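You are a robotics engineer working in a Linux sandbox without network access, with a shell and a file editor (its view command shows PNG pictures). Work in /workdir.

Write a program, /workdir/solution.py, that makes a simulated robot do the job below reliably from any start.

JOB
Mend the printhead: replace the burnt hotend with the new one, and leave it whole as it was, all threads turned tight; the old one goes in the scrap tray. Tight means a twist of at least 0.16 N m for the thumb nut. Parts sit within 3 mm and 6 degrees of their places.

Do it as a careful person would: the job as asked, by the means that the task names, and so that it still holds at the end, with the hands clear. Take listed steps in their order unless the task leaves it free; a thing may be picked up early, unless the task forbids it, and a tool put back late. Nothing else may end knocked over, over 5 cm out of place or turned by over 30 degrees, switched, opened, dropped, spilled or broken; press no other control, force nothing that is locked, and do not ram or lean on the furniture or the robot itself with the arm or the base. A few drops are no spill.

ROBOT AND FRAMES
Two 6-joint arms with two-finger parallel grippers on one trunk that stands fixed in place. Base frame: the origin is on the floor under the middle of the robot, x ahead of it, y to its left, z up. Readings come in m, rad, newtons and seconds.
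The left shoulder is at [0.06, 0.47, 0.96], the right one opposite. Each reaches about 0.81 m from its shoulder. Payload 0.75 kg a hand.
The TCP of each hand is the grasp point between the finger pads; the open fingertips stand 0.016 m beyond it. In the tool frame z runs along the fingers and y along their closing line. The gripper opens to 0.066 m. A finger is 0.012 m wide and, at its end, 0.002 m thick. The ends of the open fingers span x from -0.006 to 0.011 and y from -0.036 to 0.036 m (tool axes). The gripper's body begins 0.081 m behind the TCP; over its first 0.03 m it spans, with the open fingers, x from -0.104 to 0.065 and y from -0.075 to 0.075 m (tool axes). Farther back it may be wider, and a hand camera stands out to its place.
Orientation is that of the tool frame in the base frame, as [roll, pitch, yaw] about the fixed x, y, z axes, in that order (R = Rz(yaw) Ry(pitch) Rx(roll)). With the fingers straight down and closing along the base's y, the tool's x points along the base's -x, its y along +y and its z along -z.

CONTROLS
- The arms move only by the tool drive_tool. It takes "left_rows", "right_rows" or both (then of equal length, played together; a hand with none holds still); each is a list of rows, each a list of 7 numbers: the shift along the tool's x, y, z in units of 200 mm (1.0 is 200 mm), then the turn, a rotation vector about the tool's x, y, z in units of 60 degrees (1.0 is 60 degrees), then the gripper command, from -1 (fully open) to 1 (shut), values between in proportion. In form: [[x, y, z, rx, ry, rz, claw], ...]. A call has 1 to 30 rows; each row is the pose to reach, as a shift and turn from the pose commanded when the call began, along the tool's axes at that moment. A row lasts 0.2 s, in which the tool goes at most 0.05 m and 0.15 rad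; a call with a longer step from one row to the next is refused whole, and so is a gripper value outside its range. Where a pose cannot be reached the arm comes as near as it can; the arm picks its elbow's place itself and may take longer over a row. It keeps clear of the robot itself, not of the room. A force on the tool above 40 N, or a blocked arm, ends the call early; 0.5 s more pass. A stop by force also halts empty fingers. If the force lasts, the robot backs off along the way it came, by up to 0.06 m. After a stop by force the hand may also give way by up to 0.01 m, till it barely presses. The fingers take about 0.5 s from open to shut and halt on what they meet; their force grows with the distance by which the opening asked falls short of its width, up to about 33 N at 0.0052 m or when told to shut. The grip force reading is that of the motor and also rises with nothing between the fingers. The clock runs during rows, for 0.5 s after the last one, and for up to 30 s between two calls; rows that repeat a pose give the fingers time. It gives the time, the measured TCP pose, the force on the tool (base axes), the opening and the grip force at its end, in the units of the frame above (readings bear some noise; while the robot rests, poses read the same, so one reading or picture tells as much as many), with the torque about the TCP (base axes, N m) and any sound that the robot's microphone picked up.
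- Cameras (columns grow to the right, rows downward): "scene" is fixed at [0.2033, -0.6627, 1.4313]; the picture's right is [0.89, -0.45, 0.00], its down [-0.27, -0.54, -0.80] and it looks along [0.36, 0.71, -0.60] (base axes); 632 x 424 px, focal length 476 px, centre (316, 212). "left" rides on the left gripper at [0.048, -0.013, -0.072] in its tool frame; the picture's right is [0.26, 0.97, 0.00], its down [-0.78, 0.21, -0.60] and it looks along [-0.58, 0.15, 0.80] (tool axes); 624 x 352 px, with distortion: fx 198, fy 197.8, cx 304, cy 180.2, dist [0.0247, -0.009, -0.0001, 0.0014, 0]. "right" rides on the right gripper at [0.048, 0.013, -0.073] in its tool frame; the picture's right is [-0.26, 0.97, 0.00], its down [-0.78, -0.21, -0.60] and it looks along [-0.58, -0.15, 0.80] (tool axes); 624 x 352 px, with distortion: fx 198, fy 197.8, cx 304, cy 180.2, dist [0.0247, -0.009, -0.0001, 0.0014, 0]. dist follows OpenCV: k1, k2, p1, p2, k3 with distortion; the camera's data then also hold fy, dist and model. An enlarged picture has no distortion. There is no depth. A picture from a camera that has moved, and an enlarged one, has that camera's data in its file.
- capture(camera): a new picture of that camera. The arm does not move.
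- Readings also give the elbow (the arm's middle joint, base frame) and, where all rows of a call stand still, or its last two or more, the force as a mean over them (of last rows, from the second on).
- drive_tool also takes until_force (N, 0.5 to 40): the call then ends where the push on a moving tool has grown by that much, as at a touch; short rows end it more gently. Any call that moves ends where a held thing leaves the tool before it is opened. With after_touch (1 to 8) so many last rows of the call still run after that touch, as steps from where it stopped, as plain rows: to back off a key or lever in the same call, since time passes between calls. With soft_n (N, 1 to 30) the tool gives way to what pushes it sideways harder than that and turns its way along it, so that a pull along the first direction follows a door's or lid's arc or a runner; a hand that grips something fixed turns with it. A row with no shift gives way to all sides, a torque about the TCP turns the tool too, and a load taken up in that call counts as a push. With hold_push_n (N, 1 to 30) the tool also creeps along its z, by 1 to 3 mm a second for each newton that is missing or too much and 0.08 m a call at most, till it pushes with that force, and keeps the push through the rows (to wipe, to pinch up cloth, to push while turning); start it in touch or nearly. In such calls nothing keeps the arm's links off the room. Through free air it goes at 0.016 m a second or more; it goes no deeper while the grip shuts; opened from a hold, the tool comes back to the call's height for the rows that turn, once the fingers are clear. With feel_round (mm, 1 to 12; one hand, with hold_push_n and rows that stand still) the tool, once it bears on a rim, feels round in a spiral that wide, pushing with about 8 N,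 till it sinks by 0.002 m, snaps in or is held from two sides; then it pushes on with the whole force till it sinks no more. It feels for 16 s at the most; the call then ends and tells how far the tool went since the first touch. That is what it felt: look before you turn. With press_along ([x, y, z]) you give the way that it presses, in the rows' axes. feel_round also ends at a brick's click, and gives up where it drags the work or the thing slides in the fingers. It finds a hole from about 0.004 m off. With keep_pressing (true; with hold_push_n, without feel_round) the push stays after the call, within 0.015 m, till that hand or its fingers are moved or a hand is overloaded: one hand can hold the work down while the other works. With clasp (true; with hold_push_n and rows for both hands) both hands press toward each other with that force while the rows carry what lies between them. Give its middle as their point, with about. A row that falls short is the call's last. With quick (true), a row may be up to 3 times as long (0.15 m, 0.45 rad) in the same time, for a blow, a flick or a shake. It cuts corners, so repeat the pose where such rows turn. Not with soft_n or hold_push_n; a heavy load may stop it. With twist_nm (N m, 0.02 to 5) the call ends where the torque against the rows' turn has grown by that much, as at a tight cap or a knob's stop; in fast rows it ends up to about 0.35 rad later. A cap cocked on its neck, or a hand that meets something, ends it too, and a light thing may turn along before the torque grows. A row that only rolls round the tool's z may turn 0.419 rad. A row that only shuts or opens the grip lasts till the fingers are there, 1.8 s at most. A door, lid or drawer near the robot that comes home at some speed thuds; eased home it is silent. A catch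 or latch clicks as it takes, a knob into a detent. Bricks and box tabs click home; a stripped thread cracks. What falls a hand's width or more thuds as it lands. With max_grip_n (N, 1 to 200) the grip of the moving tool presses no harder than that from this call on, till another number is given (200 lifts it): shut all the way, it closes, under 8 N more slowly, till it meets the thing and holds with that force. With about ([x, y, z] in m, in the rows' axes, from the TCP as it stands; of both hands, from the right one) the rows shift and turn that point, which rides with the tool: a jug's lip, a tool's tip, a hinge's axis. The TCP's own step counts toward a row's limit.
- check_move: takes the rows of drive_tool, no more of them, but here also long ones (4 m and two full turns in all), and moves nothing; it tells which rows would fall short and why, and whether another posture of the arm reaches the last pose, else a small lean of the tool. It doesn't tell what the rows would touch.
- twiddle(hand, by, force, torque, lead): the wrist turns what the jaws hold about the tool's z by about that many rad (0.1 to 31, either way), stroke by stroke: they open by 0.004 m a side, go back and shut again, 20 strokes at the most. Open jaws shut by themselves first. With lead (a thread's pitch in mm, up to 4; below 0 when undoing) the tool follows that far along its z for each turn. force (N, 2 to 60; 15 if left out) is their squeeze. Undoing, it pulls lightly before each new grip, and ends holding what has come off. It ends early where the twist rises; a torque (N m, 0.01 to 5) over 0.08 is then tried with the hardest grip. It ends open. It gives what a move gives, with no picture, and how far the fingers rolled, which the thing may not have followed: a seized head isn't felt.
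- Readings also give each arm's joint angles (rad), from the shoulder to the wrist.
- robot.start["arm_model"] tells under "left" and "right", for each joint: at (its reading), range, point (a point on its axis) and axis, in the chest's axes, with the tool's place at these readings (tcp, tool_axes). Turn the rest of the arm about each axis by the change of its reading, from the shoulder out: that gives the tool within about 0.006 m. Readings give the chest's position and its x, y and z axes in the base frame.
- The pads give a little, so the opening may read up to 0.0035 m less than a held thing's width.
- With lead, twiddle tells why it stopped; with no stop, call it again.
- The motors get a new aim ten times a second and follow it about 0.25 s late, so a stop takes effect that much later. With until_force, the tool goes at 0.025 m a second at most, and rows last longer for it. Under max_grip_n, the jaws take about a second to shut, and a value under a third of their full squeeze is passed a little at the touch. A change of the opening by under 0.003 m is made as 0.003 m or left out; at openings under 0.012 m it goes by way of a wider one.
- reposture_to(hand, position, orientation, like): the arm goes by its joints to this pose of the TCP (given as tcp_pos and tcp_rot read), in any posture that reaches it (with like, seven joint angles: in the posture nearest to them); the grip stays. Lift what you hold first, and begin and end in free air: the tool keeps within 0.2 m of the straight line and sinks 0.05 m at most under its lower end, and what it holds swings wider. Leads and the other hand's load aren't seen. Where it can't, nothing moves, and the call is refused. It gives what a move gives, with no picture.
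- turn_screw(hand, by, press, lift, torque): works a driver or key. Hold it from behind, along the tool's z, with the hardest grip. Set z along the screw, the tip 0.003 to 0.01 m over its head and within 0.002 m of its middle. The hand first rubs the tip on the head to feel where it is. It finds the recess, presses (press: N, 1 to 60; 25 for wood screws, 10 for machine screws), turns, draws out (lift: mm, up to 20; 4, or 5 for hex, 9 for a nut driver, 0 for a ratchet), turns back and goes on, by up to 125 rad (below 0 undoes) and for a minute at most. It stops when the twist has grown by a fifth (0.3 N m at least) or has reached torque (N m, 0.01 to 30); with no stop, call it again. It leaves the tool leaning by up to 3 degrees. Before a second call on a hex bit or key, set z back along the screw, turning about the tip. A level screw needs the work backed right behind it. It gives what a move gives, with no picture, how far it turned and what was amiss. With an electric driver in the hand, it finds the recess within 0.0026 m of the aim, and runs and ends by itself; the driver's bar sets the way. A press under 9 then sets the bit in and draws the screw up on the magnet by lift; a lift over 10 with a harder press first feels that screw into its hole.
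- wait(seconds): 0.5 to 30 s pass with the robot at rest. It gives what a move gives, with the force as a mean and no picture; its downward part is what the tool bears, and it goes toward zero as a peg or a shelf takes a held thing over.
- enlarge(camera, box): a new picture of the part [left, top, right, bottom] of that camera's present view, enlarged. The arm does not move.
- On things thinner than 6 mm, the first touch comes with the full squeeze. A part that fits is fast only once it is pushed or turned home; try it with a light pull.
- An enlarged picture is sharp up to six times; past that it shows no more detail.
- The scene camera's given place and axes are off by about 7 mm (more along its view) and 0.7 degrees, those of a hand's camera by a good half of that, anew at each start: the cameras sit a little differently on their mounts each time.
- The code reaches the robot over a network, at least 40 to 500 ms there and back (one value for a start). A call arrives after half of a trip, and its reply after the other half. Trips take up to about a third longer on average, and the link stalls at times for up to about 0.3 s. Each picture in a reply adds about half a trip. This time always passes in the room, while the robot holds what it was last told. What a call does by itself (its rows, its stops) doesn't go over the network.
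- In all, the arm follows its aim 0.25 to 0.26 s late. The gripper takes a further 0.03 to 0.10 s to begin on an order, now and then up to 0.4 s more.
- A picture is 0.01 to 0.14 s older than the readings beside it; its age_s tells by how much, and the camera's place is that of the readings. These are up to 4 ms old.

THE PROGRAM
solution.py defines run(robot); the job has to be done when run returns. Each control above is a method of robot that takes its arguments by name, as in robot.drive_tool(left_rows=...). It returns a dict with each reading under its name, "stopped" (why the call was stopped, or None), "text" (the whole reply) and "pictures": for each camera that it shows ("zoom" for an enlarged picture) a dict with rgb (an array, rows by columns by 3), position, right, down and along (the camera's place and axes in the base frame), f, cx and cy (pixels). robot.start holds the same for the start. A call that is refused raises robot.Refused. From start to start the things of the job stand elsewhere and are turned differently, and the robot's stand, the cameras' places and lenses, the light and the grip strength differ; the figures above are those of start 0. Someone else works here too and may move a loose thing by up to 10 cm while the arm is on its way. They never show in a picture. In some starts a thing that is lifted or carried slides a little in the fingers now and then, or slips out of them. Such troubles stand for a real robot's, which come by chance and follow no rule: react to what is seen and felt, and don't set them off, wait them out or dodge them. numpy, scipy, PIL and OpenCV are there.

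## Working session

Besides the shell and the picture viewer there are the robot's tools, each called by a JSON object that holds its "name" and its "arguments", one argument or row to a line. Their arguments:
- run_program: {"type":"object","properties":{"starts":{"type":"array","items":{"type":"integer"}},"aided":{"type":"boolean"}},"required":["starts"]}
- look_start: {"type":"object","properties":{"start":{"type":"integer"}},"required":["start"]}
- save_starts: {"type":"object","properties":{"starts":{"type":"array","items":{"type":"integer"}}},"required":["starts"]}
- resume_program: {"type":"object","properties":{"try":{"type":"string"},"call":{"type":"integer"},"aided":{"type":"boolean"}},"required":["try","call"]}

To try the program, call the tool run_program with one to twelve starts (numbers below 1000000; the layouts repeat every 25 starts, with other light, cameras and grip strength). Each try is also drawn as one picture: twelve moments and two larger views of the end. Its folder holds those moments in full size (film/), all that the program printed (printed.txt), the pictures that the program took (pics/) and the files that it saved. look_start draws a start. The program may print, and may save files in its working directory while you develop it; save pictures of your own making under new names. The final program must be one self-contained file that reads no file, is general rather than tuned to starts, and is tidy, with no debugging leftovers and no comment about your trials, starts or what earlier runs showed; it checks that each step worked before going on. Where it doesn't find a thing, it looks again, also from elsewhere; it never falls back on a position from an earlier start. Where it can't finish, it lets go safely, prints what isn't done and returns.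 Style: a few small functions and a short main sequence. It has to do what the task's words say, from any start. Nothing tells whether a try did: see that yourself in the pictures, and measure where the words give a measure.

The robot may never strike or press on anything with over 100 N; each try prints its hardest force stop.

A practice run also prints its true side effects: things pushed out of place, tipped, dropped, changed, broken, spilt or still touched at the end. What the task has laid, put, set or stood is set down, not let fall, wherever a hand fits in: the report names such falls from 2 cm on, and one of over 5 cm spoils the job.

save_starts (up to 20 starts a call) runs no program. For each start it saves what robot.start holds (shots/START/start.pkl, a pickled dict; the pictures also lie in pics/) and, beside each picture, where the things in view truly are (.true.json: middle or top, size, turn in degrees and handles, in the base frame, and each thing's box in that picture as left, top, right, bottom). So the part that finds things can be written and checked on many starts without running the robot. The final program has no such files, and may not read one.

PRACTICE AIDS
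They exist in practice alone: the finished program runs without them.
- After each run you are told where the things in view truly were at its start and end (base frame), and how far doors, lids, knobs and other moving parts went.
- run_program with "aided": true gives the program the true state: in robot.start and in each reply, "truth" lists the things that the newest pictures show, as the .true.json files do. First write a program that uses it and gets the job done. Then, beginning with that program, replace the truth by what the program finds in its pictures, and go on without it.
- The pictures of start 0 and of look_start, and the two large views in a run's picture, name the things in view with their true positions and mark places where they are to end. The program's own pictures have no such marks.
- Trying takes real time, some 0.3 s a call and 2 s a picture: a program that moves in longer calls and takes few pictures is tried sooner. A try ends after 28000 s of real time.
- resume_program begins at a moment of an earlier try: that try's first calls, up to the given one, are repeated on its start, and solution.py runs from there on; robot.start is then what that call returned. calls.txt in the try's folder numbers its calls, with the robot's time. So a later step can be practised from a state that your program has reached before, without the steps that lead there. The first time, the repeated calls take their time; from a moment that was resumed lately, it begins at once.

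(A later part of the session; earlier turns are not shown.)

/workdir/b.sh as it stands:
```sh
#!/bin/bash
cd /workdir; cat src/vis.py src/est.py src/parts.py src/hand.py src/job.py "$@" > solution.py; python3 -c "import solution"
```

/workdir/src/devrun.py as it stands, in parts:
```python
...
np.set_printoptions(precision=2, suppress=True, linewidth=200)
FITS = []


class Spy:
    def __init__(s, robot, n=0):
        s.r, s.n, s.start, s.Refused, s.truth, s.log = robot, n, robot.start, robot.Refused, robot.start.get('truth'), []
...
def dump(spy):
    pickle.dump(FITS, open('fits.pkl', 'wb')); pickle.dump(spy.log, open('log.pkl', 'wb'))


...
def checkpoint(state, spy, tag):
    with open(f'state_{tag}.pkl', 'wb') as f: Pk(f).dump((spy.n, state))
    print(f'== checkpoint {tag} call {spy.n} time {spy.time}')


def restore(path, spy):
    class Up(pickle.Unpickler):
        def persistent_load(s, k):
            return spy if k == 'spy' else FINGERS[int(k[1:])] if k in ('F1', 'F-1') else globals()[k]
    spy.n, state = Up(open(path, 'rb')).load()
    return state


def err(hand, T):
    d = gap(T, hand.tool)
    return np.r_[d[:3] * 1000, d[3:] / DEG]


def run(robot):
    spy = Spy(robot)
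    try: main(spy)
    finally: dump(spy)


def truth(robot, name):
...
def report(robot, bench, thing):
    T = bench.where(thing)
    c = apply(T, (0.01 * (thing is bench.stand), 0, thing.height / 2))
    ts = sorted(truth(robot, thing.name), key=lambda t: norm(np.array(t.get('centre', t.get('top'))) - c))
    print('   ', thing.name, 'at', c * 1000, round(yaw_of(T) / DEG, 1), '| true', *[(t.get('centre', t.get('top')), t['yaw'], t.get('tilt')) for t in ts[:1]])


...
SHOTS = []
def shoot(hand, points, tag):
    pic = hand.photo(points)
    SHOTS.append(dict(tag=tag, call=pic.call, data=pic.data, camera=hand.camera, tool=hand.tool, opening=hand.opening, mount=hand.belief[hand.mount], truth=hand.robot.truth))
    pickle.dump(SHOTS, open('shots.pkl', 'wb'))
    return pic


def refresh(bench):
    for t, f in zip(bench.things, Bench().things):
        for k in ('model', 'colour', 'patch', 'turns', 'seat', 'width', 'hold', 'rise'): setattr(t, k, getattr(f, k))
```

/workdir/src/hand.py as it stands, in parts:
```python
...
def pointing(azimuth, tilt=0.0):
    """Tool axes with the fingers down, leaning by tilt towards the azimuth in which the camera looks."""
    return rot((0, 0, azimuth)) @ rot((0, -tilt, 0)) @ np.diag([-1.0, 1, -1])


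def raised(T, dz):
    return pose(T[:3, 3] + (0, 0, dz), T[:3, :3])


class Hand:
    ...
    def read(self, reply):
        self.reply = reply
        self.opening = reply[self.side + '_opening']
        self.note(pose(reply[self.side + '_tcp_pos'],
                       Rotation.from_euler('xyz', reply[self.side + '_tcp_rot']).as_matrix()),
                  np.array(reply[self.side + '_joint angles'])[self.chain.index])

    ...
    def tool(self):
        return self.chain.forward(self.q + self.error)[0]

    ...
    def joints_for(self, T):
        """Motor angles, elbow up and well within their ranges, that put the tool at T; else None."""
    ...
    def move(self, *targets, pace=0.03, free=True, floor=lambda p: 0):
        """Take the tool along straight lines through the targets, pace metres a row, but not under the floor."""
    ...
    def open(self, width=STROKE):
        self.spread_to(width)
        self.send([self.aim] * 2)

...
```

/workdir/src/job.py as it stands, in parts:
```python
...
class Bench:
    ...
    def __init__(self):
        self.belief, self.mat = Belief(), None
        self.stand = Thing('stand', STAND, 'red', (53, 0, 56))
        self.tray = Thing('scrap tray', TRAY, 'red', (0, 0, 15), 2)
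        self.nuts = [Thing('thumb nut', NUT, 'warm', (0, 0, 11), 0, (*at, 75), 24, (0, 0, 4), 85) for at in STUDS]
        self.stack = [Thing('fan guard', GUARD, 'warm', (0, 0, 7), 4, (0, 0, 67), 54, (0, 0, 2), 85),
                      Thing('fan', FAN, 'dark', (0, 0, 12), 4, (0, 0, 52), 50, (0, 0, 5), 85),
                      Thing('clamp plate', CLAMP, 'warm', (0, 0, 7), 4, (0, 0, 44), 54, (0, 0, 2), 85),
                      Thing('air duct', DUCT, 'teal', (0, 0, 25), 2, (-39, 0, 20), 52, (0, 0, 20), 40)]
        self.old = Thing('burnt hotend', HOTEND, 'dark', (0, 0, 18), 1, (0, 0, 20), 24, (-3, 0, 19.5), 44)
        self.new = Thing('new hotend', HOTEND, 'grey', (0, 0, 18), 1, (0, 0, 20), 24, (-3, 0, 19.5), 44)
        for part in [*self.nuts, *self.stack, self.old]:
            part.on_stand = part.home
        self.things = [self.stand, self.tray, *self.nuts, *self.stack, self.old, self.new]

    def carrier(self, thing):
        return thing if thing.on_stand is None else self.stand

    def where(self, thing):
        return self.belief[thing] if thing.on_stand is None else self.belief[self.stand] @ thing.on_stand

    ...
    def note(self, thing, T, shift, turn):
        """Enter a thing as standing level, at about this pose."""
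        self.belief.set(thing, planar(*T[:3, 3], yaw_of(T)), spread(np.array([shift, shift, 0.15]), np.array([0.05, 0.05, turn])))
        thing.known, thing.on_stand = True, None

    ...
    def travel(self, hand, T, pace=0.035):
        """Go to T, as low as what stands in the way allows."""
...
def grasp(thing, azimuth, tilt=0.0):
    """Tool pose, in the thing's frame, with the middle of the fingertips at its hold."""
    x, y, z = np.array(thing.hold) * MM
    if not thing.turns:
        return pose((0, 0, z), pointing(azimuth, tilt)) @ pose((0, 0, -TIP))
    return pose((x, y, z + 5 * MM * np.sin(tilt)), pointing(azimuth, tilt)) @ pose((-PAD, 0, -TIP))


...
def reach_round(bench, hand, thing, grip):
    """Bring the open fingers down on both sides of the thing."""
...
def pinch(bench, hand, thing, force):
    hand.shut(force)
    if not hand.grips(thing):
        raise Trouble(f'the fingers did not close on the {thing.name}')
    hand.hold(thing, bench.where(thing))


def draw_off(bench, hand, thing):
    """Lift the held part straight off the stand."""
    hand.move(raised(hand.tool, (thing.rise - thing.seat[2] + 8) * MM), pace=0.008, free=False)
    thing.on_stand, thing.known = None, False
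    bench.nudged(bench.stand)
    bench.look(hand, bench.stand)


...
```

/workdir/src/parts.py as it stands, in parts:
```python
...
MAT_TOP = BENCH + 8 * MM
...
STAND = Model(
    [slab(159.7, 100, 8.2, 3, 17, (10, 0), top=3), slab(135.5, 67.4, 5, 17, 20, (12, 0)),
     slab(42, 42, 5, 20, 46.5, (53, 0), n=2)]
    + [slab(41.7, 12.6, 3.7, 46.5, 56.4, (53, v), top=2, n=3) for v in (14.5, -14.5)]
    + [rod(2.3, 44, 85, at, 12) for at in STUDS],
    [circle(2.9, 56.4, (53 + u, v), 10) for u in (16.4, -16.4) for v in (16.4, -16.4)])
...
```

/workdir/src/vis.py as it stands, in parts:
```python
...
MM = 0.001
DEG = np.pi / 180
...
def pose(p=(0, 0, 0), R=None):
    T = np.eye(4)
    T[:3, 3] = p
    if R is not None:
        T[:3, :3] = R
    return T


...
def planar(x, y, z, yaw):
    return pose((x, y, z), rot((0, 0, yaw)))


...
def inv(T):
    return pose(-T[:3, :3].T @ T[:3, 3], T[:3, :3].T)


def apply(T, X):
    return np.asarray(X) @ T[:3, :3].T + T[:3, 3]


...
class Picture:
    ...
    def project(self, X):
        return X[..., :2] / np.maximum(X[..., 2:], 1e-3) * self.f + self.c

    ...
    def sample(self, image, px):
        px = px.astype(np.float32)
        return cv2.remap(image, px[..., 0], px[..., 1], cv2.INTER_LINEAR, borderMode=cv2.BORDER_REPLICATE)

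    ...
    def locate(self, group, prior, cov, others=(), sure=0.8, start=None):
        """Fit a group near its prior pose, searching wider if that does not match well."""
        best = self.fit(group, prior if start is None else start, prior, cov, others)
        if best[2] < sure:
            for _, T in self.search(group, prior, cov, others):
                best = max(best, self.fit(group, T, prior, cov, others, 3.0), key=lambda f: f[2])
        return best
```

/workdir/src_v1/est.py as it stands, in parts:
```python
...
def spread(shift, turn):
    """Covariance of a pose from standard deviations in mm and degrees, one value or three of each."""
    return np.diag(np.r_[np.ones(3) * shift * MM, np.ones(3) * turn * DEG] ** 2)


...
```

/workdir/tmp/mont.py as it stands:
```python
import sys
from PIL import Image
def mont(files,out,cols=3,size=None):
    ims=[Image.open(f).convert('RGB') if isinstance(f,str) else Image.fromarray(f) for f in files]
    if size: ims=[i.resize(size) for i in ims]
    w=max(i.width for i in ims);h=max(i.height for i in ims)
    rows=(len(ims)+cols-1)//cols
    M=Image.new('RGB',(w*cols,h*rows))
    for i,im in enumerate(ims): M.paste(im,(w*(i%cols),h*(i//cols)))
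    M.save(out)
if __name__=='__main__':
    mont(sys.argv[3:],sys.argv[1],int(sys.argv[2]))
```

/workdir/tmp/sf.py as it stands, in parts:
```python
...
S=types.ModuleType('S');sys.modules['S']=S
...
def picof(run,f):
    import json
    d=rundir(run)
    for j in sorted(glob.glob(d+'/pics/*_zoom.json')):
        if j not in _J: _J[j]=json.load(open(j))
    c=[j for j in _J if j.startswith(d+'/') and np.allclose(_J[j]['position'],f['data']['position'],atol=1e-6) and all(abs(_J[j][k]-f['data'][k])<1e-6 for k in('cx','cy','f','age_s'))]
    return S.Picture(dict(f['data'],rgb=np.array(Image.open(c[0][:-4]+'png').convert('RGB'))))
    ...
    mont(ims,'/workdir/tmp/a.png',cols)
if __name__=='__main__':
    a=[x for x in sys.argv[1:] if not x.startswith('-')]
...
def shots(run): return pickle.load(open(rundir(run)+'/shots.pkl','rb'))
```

View /workdir/tmp/a.png

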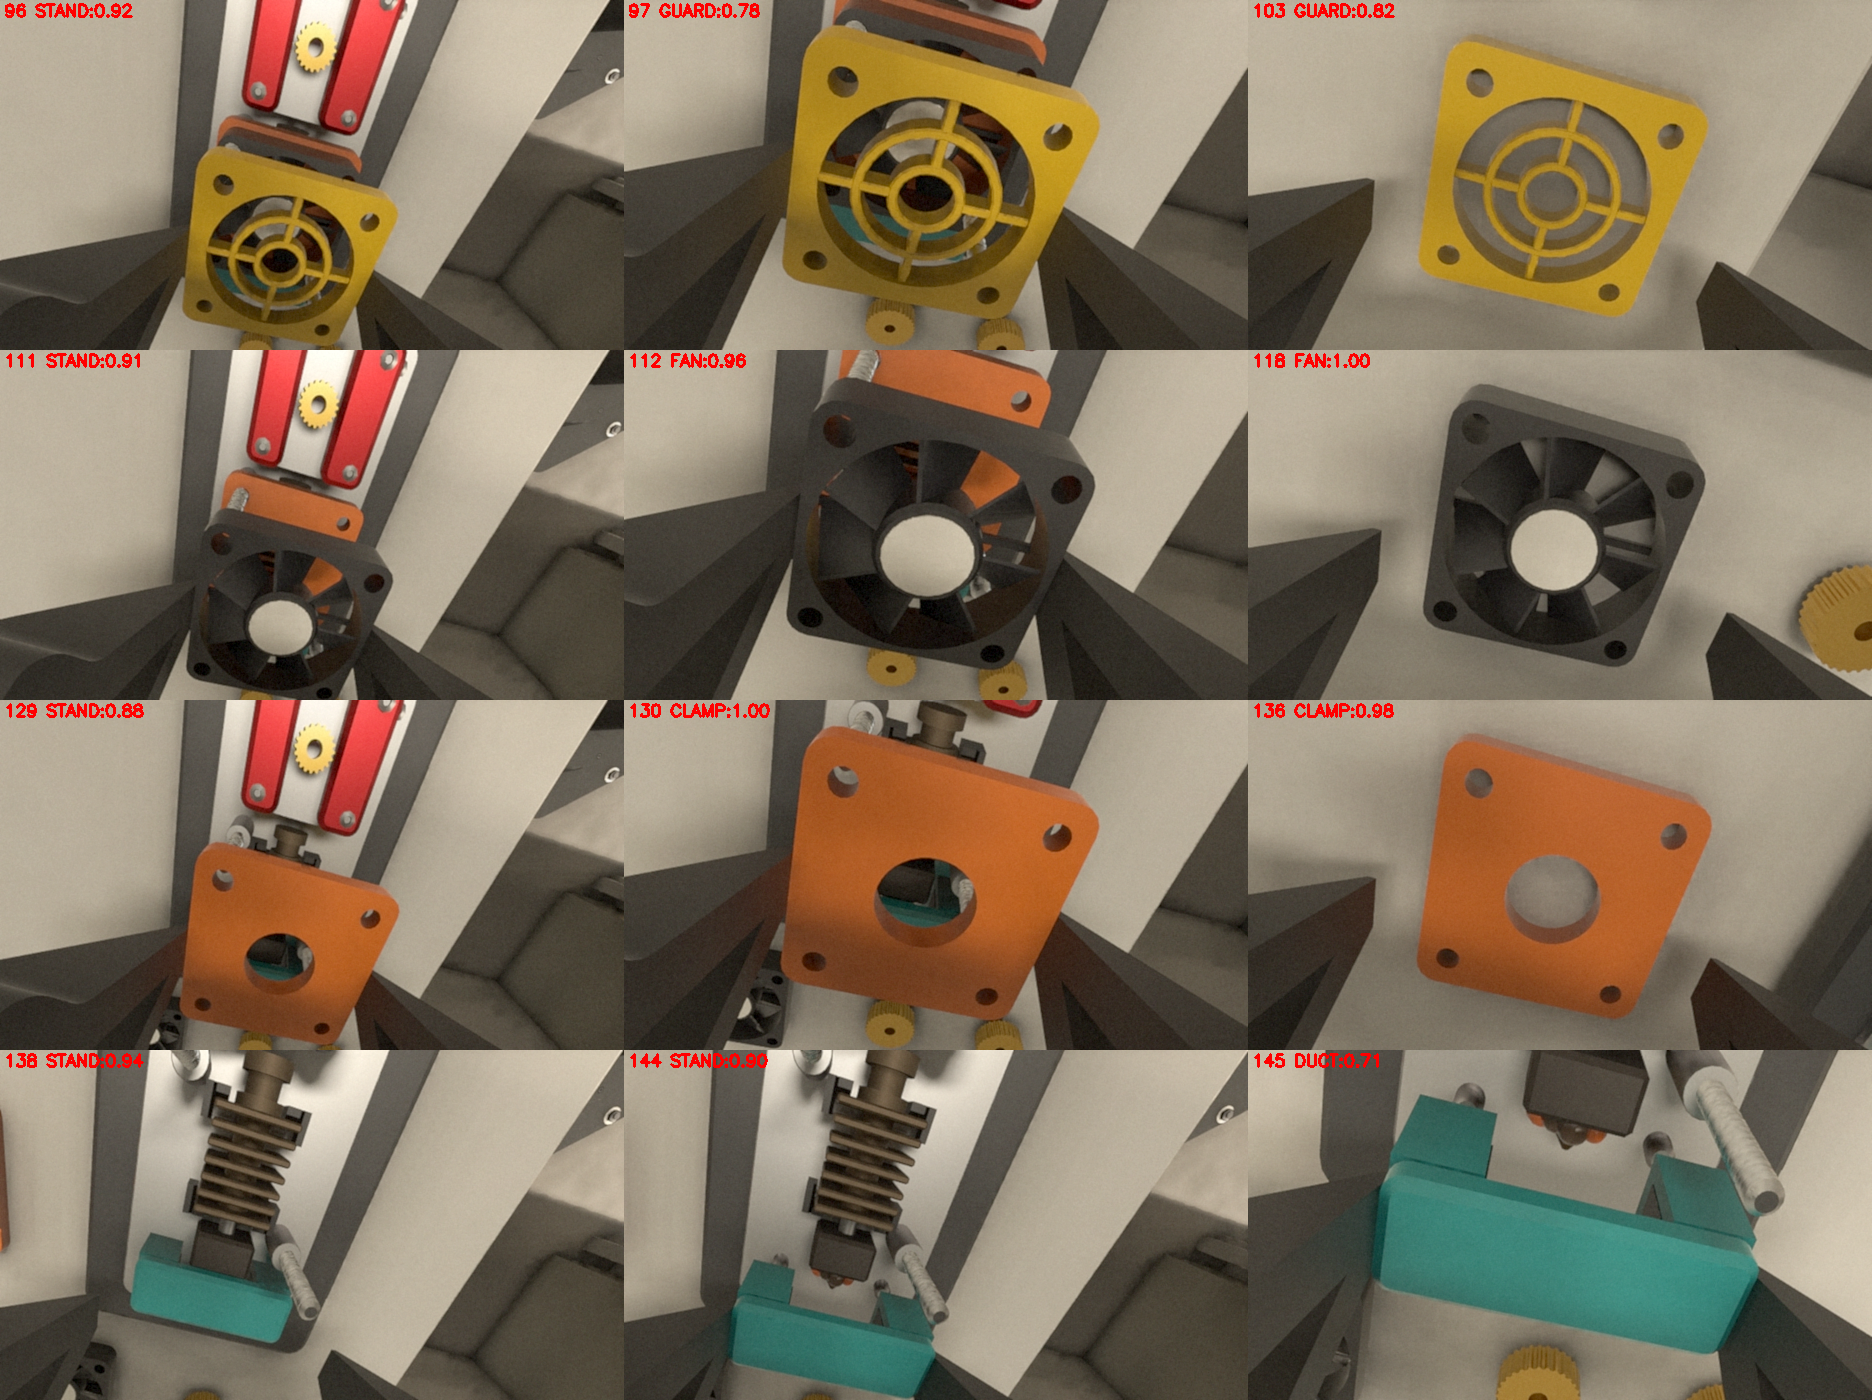

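```bash
cd /workdir; python3 - <<'EOF'
s=open('src/devrun.py').read()
s=s.replace("FITS = []\n","""FITS = []
import builtins
def print(*a, **k):
    with open('log.txt', 'a') as f: builtins.print(*a, file=f)
""",1)
s=s.replace("""    try: main(spy)
    finally: dump(spy)""","""    try: main(spy)
    except Exception as e:
        print(traceback.format_exc()); builtins.print('CRASH', spy.n, repr(e))
    finally: dump(spy)""")
open('src/devrun.py','w').write(s)
s=open('src/job.py').read()
s=s.replace("24, (-3, 0, 19.5), 44)","24, (3.5, 0, 19), 44)")
open('src/job.py','w').write(s)
EOF
cat > src/x11.py <<'EOF'


def orbit(bench, hand, centre, half, tag, views):
    box = centre + half * np.array([(1, 0, 0), (-1, 0, 0), (0, 1, 0), (0, -1, 0), (0, 0, 0.6), (0, 0, -0.6)])
    for az, tilt, dist in views:
        R = pointing(az * DEG, tilt * DEG)
        T = pose(centre - R @ (hand.given_mount[:3, 3] + np.array([-0.2, 0, 0.98]) * dist), R)
        if hand.joints_for(T) is None: print('skip', az, tilt); continue
        bench.travel(hand, T); shoot(hand, box, tag)
        SHOTS[-1]['poses'] = {t.name + str(k): bench.where(t) for k, t in enumerate(bench.things) if bench.carrier(t).known}
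    pickle.dump(SHOTS, open('shots.pkl', 'wb'))


def main(robot):
    bench, L, R = restore('/workdir/runs/017_start13/state_duct.pkl', robot); refresh(bench); B = bench.belief
    views = [(90, 0, .19), (90, 30, .19), (40, 35, .19), (0, 0, .19), (-20, 40, .19), (-60, 30, .19), (-90, 0, .19), (-120, 20, .19), (-160, 0, .19)]
    L.open()
    orbit(bench, L, apply(B[bench.stand], (-0.005, 0, 0.04)), 0.05, 'bare', views)
    old = bench.old
    reach_round(bench, L, old, grasp(old, np.pi)); print(err(L, bench.where(old) @ grasp(old, np.pi)), L.reply['left_wrist_force'])
    shoot(L, apply(B[bench.stand], [(.04, .04, .04), (-.04, -.04, .04), (.04, -.04, .04)]), 'around')
    pinch(bench, L, old, 20); print('open', L.opening)
    z = L.tool[2, 3]; draw_off(bench, L, old); print('rose', (L.tool[2, 3] - z) * 1000); report(robot, bench, bench.stand)
    shoot(L, apply(L.tool @ L.grip, [(.03, .02, .02), (-.04, -.02, .02), (.03, -.02, 0)]), 'held')
    T = planar(0.48, 0.07, MAT_TOP, -90 * DEG)
    bench.travel(L, raised(T, 8 * MM) @ inv(L.grip)); shoot(L, apply(L.tool @ L.grip, [(.03, .02, .02), (-.04, -.02, .02), (.03, -.02, 0)]), 'held')
    L.move(raised(T, -1.5 * MM) @ inv(L.grip), pace=0.005, free=False)
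    bench.note(old, T, 1.5, 1.5); L.open(); L.move(raised(L.tool, 0.03))
    checkpoint((bench, L, R), robot, 'old')
    orbit(bench, L, apply(T, (-0.007, 0, 0.012)), 0.036, 'old', [(90, 0, .15), (30, 30, .15), (-20, 35, .15), (-45, 10, .15), (-90, 10, .15), (-100, 35, .15), (-160, 0, .15)])
    orbit(bench, L, apply(B[bench.stand], (-0.01, 0, 0.03)), 0.042, 'empty', views)
    for k, half in [(2, .016), (7, .033)]:
        t = bench.things[k]
        orbit(bench, L, apply(B[t], (0, 0, t.height / 2)), half, t.name, [(90, 0, .15), (20, 35, .15), (-30, 0, .15), (-60, 30, .15)])
    orbit(bench, R, np.array([0.646, -0.336, 0.76]), 0.075, 'tray', [(10, 10, .22), (60, 30, .22), (-40, 30, .22), (10, 40, .22)])
EOF
./b.sh src/devrun.py src/x11.py
```

```text
(no output)
```

{"name": "resume_program", "arguments": {
  "try": "017_start13",
  "call": 151,
  "aided": true
}}

```text
start 13: the program ran to its end; ended at 490 s after 93 calls; force stops 0; side effects: none; picture: runs/018_start13/film.png
truly, at the start (base frame, m): print head stand middle [0.503, 0.291, 0.782], turned -90.0 degrees; new hotend middle [0.653, 0.046, 0.76], turned 91.0 degrees; clamp plate middle [0.503, 0.301, 0.788], turned -90.0 degrees; heat sink fan middle [0.503, 0.301, 0.799], turned -90.0 degrees; fan guard middle [0.503, 0.301, 0.811], turned -90.0 degrees; air duct middle [0.503, 0.34, 0.776], turned -90.0 degrees; thumb nut middle [0.523, 0.281, 0.821], turned -90.0 degrees; thumb nut middle [0.483, 0.321, 0.821], turned -90.0 degrees; scrap tray top [0.646, -0.336, 0.752], turned -91.0 degrees; print head board middle [0.58, -0.14, 0.744], turned -91.0 degrees
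truly, at the end (base frame, m): print head stand middle [0.502, 0.291, 0.782], turned -89.0 degrees; new hotend middle [0.653, 0.046, 0.76], turned 91.0 degrees; clamp plate middle [0.615, 0.334, 0.744], turned -90.0 degrees; heat sink fan middle [0.563, 0.422, 0.747], turned -89.0 degrees; fan guard middle [0.444, 0.485, 0.744], turned -89.0 degrees; air duct middle [0.443, 0.184, 0.755], turned -90.0 degrees; thumb nut middle [0.431, 0.422, 0.746], turned -54.0 degrees; thumb nut middle [0.488, 0.422, 0.746], turned -57.0 degrees; burnt hotend middle [0.483, 0.074, 0.76], turned 55.0 degrees; scrap tray top [0.646, -0.336, 0.752], turned -91.0 degrees; scrap tray middle [0.646, -0.336, 0.763], turned -91.0 degrees; print head board middle [0.58, -0.14, 0.744], turned -91.0 degrees; print head leaflet middle [0.862, -0.15, 0.873], turned -90.0 degrees
```

```bash
cd /workdir; cat $(ls -d runs/* | tail -1)/log.txt | cut -c1-200
```

```text
skip -20 40
  match 171 stand 0.91 [-0.22 -0.73 -0.1 ] [-0.12 -0.08  0.1 ] f=291
[ 0.08 -0.11 -0.48 -0.1  -0.18  0.06] [2.2, -1.2, -2.2]
open 0.0231
  match 181 stand 0.91 [0.11 0.25 0.16] [ 0.06 -0.03 -0.05] f=297
rose 30.3629613357137
    stand at [501.91 295.75 782.49] -88.9 | true ([0.502, 0.291, 0.782], -89.0, 0)
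== checkpoint old call 187 time 369.1
skip -20 40
skip 10 40
```

```bash
cd /workdir; cat > tmp/ss.py <<'EOF'
"show shots: ss.py run cols tag... "
from sf import *
r=sys.argv[1];ims=[]
for k,s in enumerate(shots(r)):
    if s['tag'] in sys.argv[3:] or str(k) in sys.argv[3:]:
        im=(255*(picof(r,s).rgb/255.)**.75).astype(np.uint8); cv2.putText(im,f"{k} {s['tag']}",(4,16),0,0.55,(255,0,0),2); ims.append(im)
mont(ims,'/workdir/tmp/a.png',int(sys.argv[2]))
EOF
cd tmp; python3 ss.py 018_start13 3 empty around held; python3 -c "
from sf import *
print([(k,s['tag']) for k,s in enumerate(shots('018_start13'))])"
```

```text
[(0, 'bare'), (1, 'bare'), (2, 'bare'), (3, 'bare'), (4, 'bare'), (5, 'bare'), (6, 'bare'), (7, 'bare'), (8, 'around'), (9, 'held'), (10, 'held'), (11, 'old'), (12, 'old'), (13, 'old'), (14, 'old'), (15, 'old'), (16, 'old'), (17, 'old'), (18, 'empty'), (19, 'empty'), (20, 'empty'), (21, 'empty'), (22, 'empty'), (23, 'empty'), (24, 'empty'), (25, 'empty'), (26, 'thumb nut'), (27, 'thumb nut'), (28, 'thumb nut'), (29, 'thumb nut'), (30, 'air duct'), (31, 'air duct'), (32, 'air duct'), (33, 'air duct'), (34, 'tray'), (35, 'tray'), (36, 'tray')]
```

View /workdir/tmp/a.png

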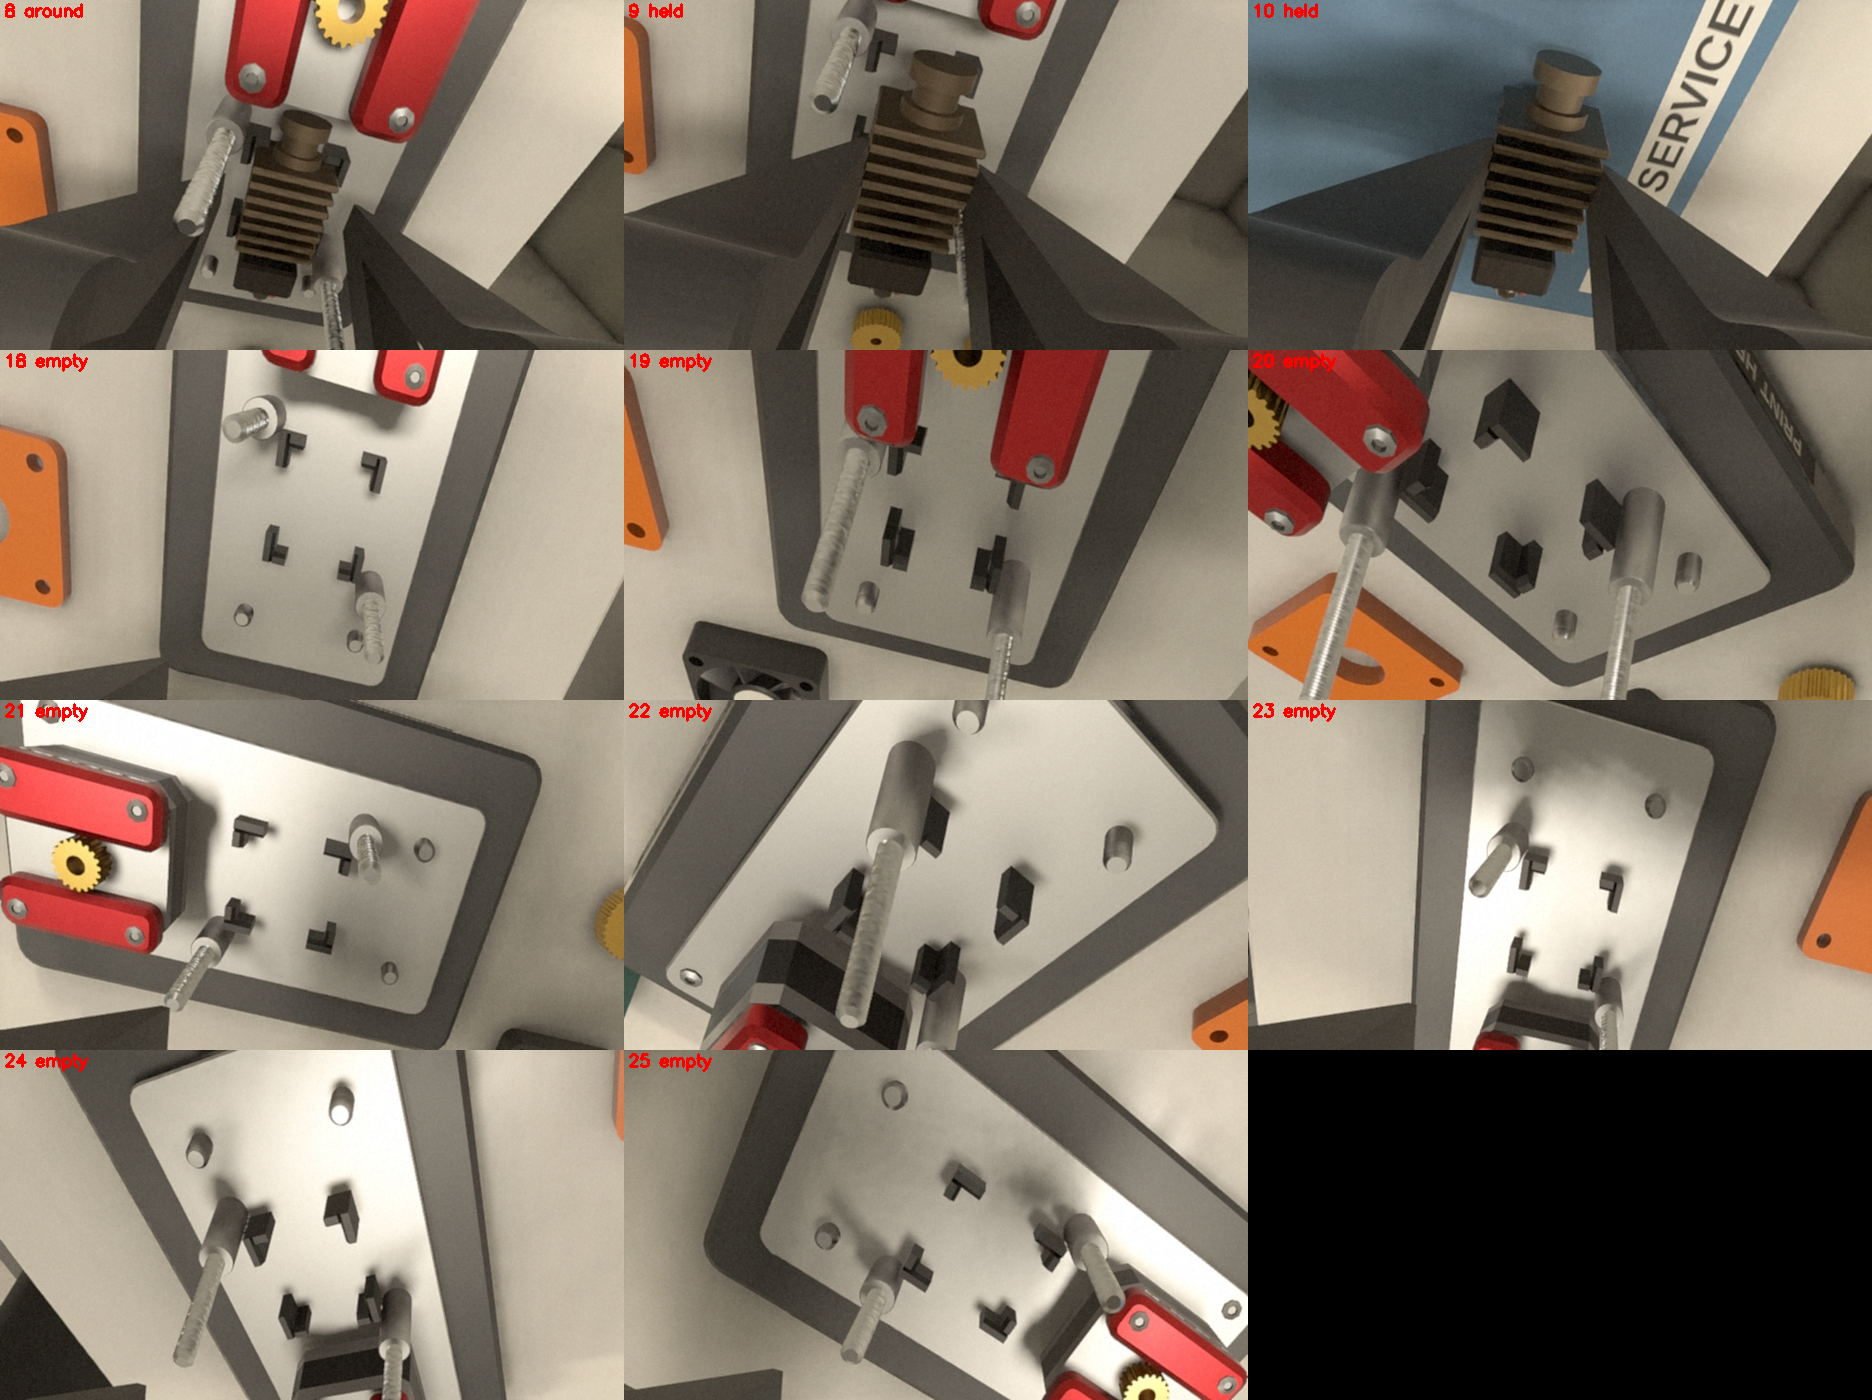

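```bash
cd /workdir/tmp; python3 ss.py 018_start13 3 11 12 14 16 26 27 30 31 33 34 35 36
```

```text
(no output)
```

View /workdir/tmp/a.png

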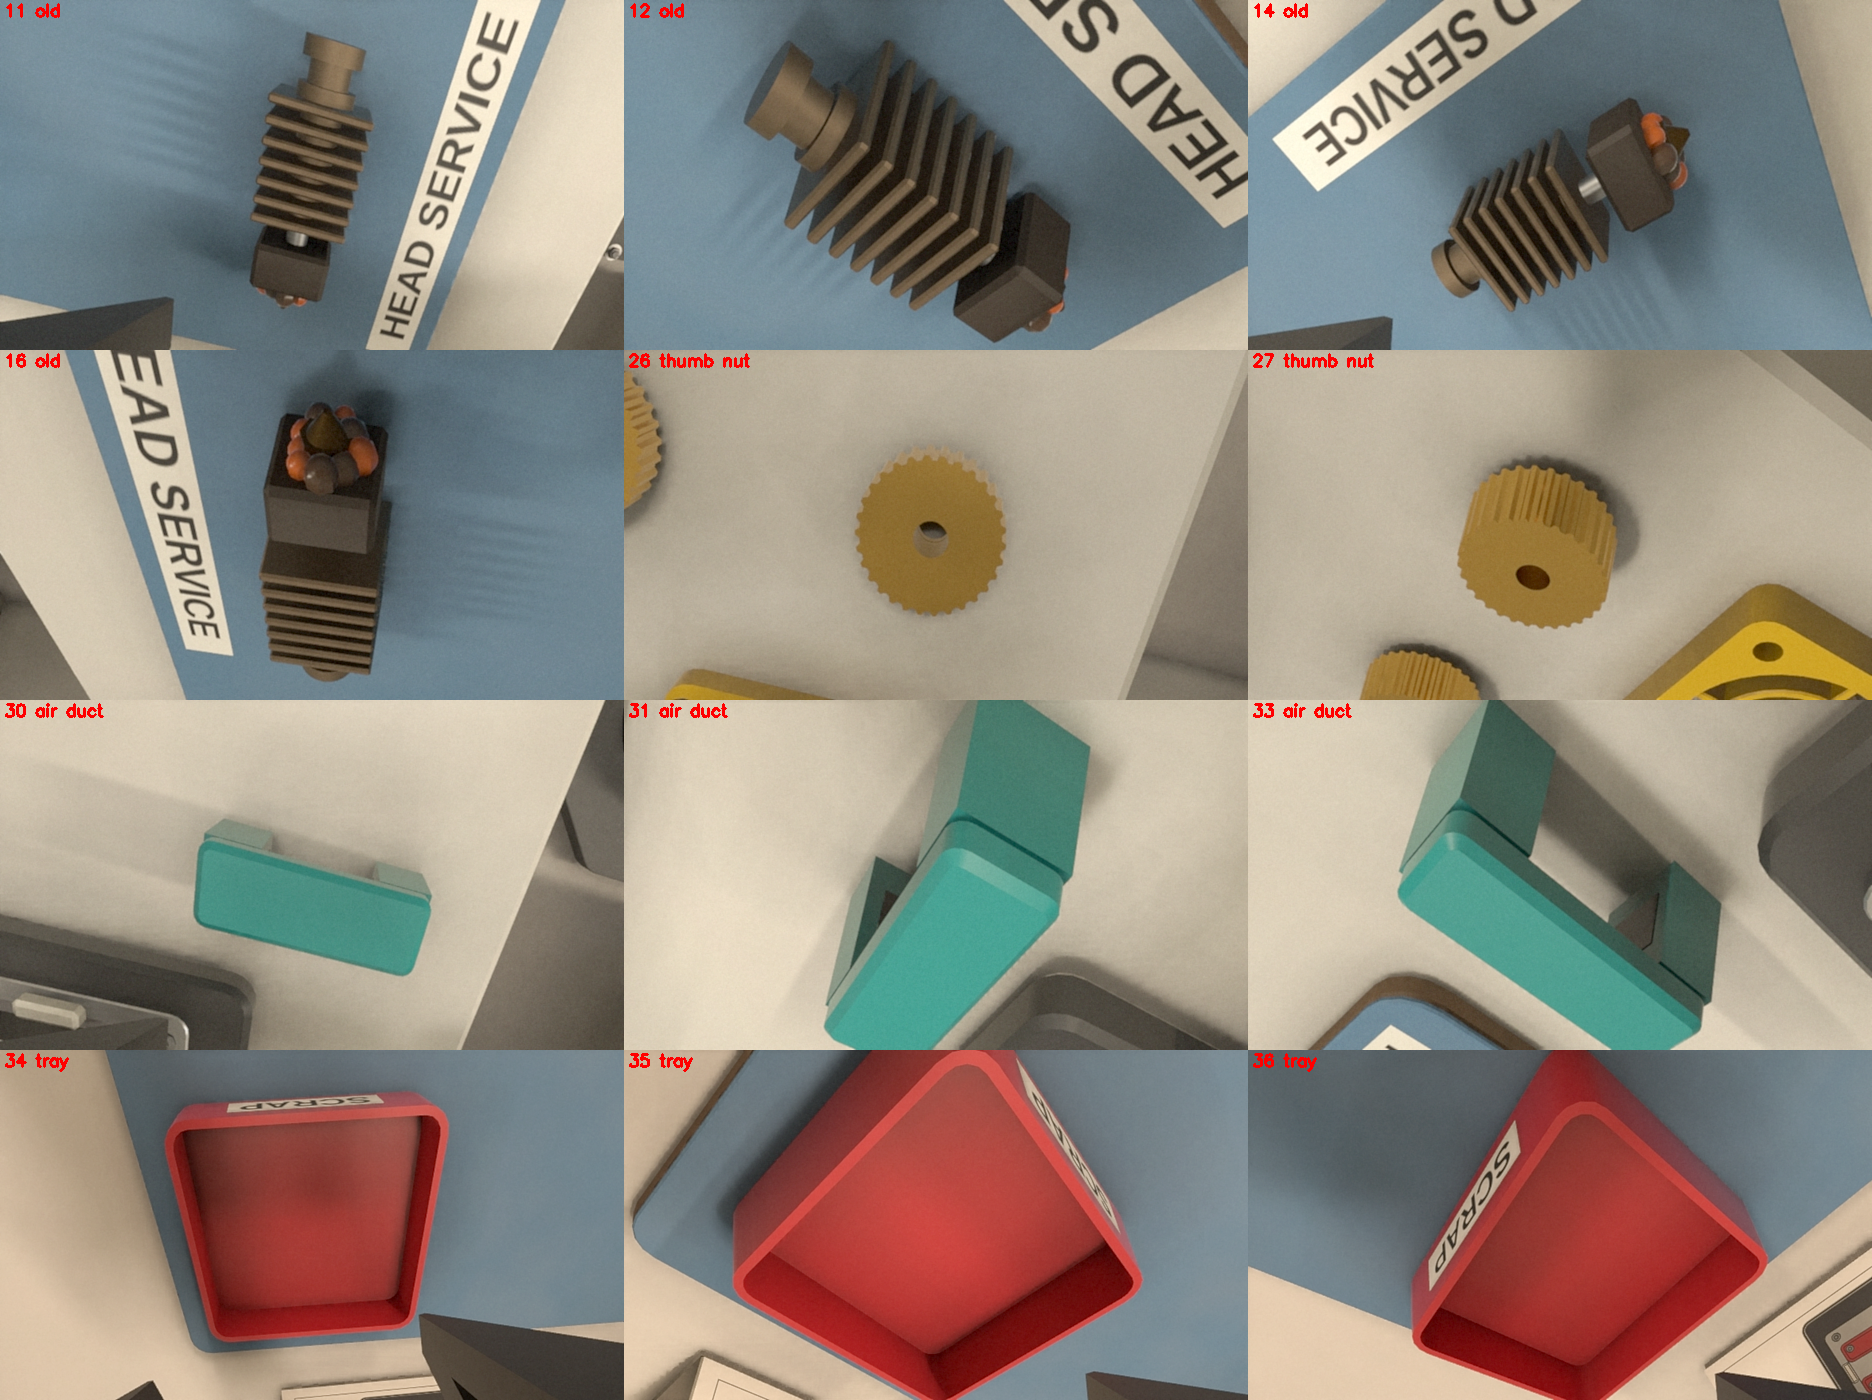

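```bash
cd /workdir/tmp; cat > m1.py <<'EOF'
from sf import *
globals().update({k:v for k,v in S.__dict__.items() if not k.startswith('__')})
def ortho(pic,T,z,x0,x1,y0,y1,res=8,grid=5,plane='z'):
    xs=x0+(np.arange((x1-x0)*res))/res;ys=y1-(np.arange((y1-y0)*res))/res
    Xg,Yg=np.meshgrid(xs,ys);Z=np.full_like(Xg,z)
    P=np.stack({'z':[Xg,Yg,Z],'y':[Xg,Z,Yg],'x':[Z,Xg,Yg]}[plane],-1)*MM
    im=pic.sample(pic.rgb,pic.project(apply(T,P)))
    im=(255*(im/255.)**0.6).astype(np.uint8)
    for x in range(int(np.ceil(x0/grid))*grid,x1,grid):
        im[::5,(x-x0)*res]=(0,255,255);cv2.putText(im,str(x),((x-x0)*res+2,10),0,0.4,(255,0,255))
    for y in range(int(np.ceil((y0+1)/grid))*grid,y1+1,grid):
        im[(y1-y)*res,::5]=(0,255,255);cv2.putText(im,str(y),(2,(y1-y)*res-2),0,0.4,(255,0,255))
    return im
r='018_start13'; SH=shots(r)
def pose_of(s,name): return inv(s['camera'])@[v for k,v in s['poses'].items() if k.startswith(name)][0]
if __name__=='__main__':
    ims=[]
    def st(k):
        s=SH[k];pic=picof(r,s);T=pose_of(s,'stand')
        T,c,m=pic.locate([(STAND,pose())],T,spread(2,.5),sure=.9);print(k,m);return pic,T
    pic,T=st(18); ims.append(ortho(pic,T,30,-48,28,-27,27))
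    pic,T=st(23); ims.append(ortho(pic,T,30,-48,28,-27,27))
    pic,T=st(20); ims.append(ortho(pic,T,-15,-48,28,10,64,plane='y'))
    s=SH[11];pic=picof(r,s);T=pose_of(s,'burnt'); ims.append(ortho(pic,T,24,-44,32,-27,27));ims.append(ortho(pic,T,12,-44,32,-27,27))
    s=SH[13];pic=picof(r,s);T=pose_of(s,'burnt'); ims.append(ortho(pic,T,-12,-44,32,-15,39,plane='y'))
    mont(ims,'a.png',3)
EOF
python3 m1.py
```

```text
18 0.9630927659071591
23 0.9294597848050282
20 0.7911797719692141
```

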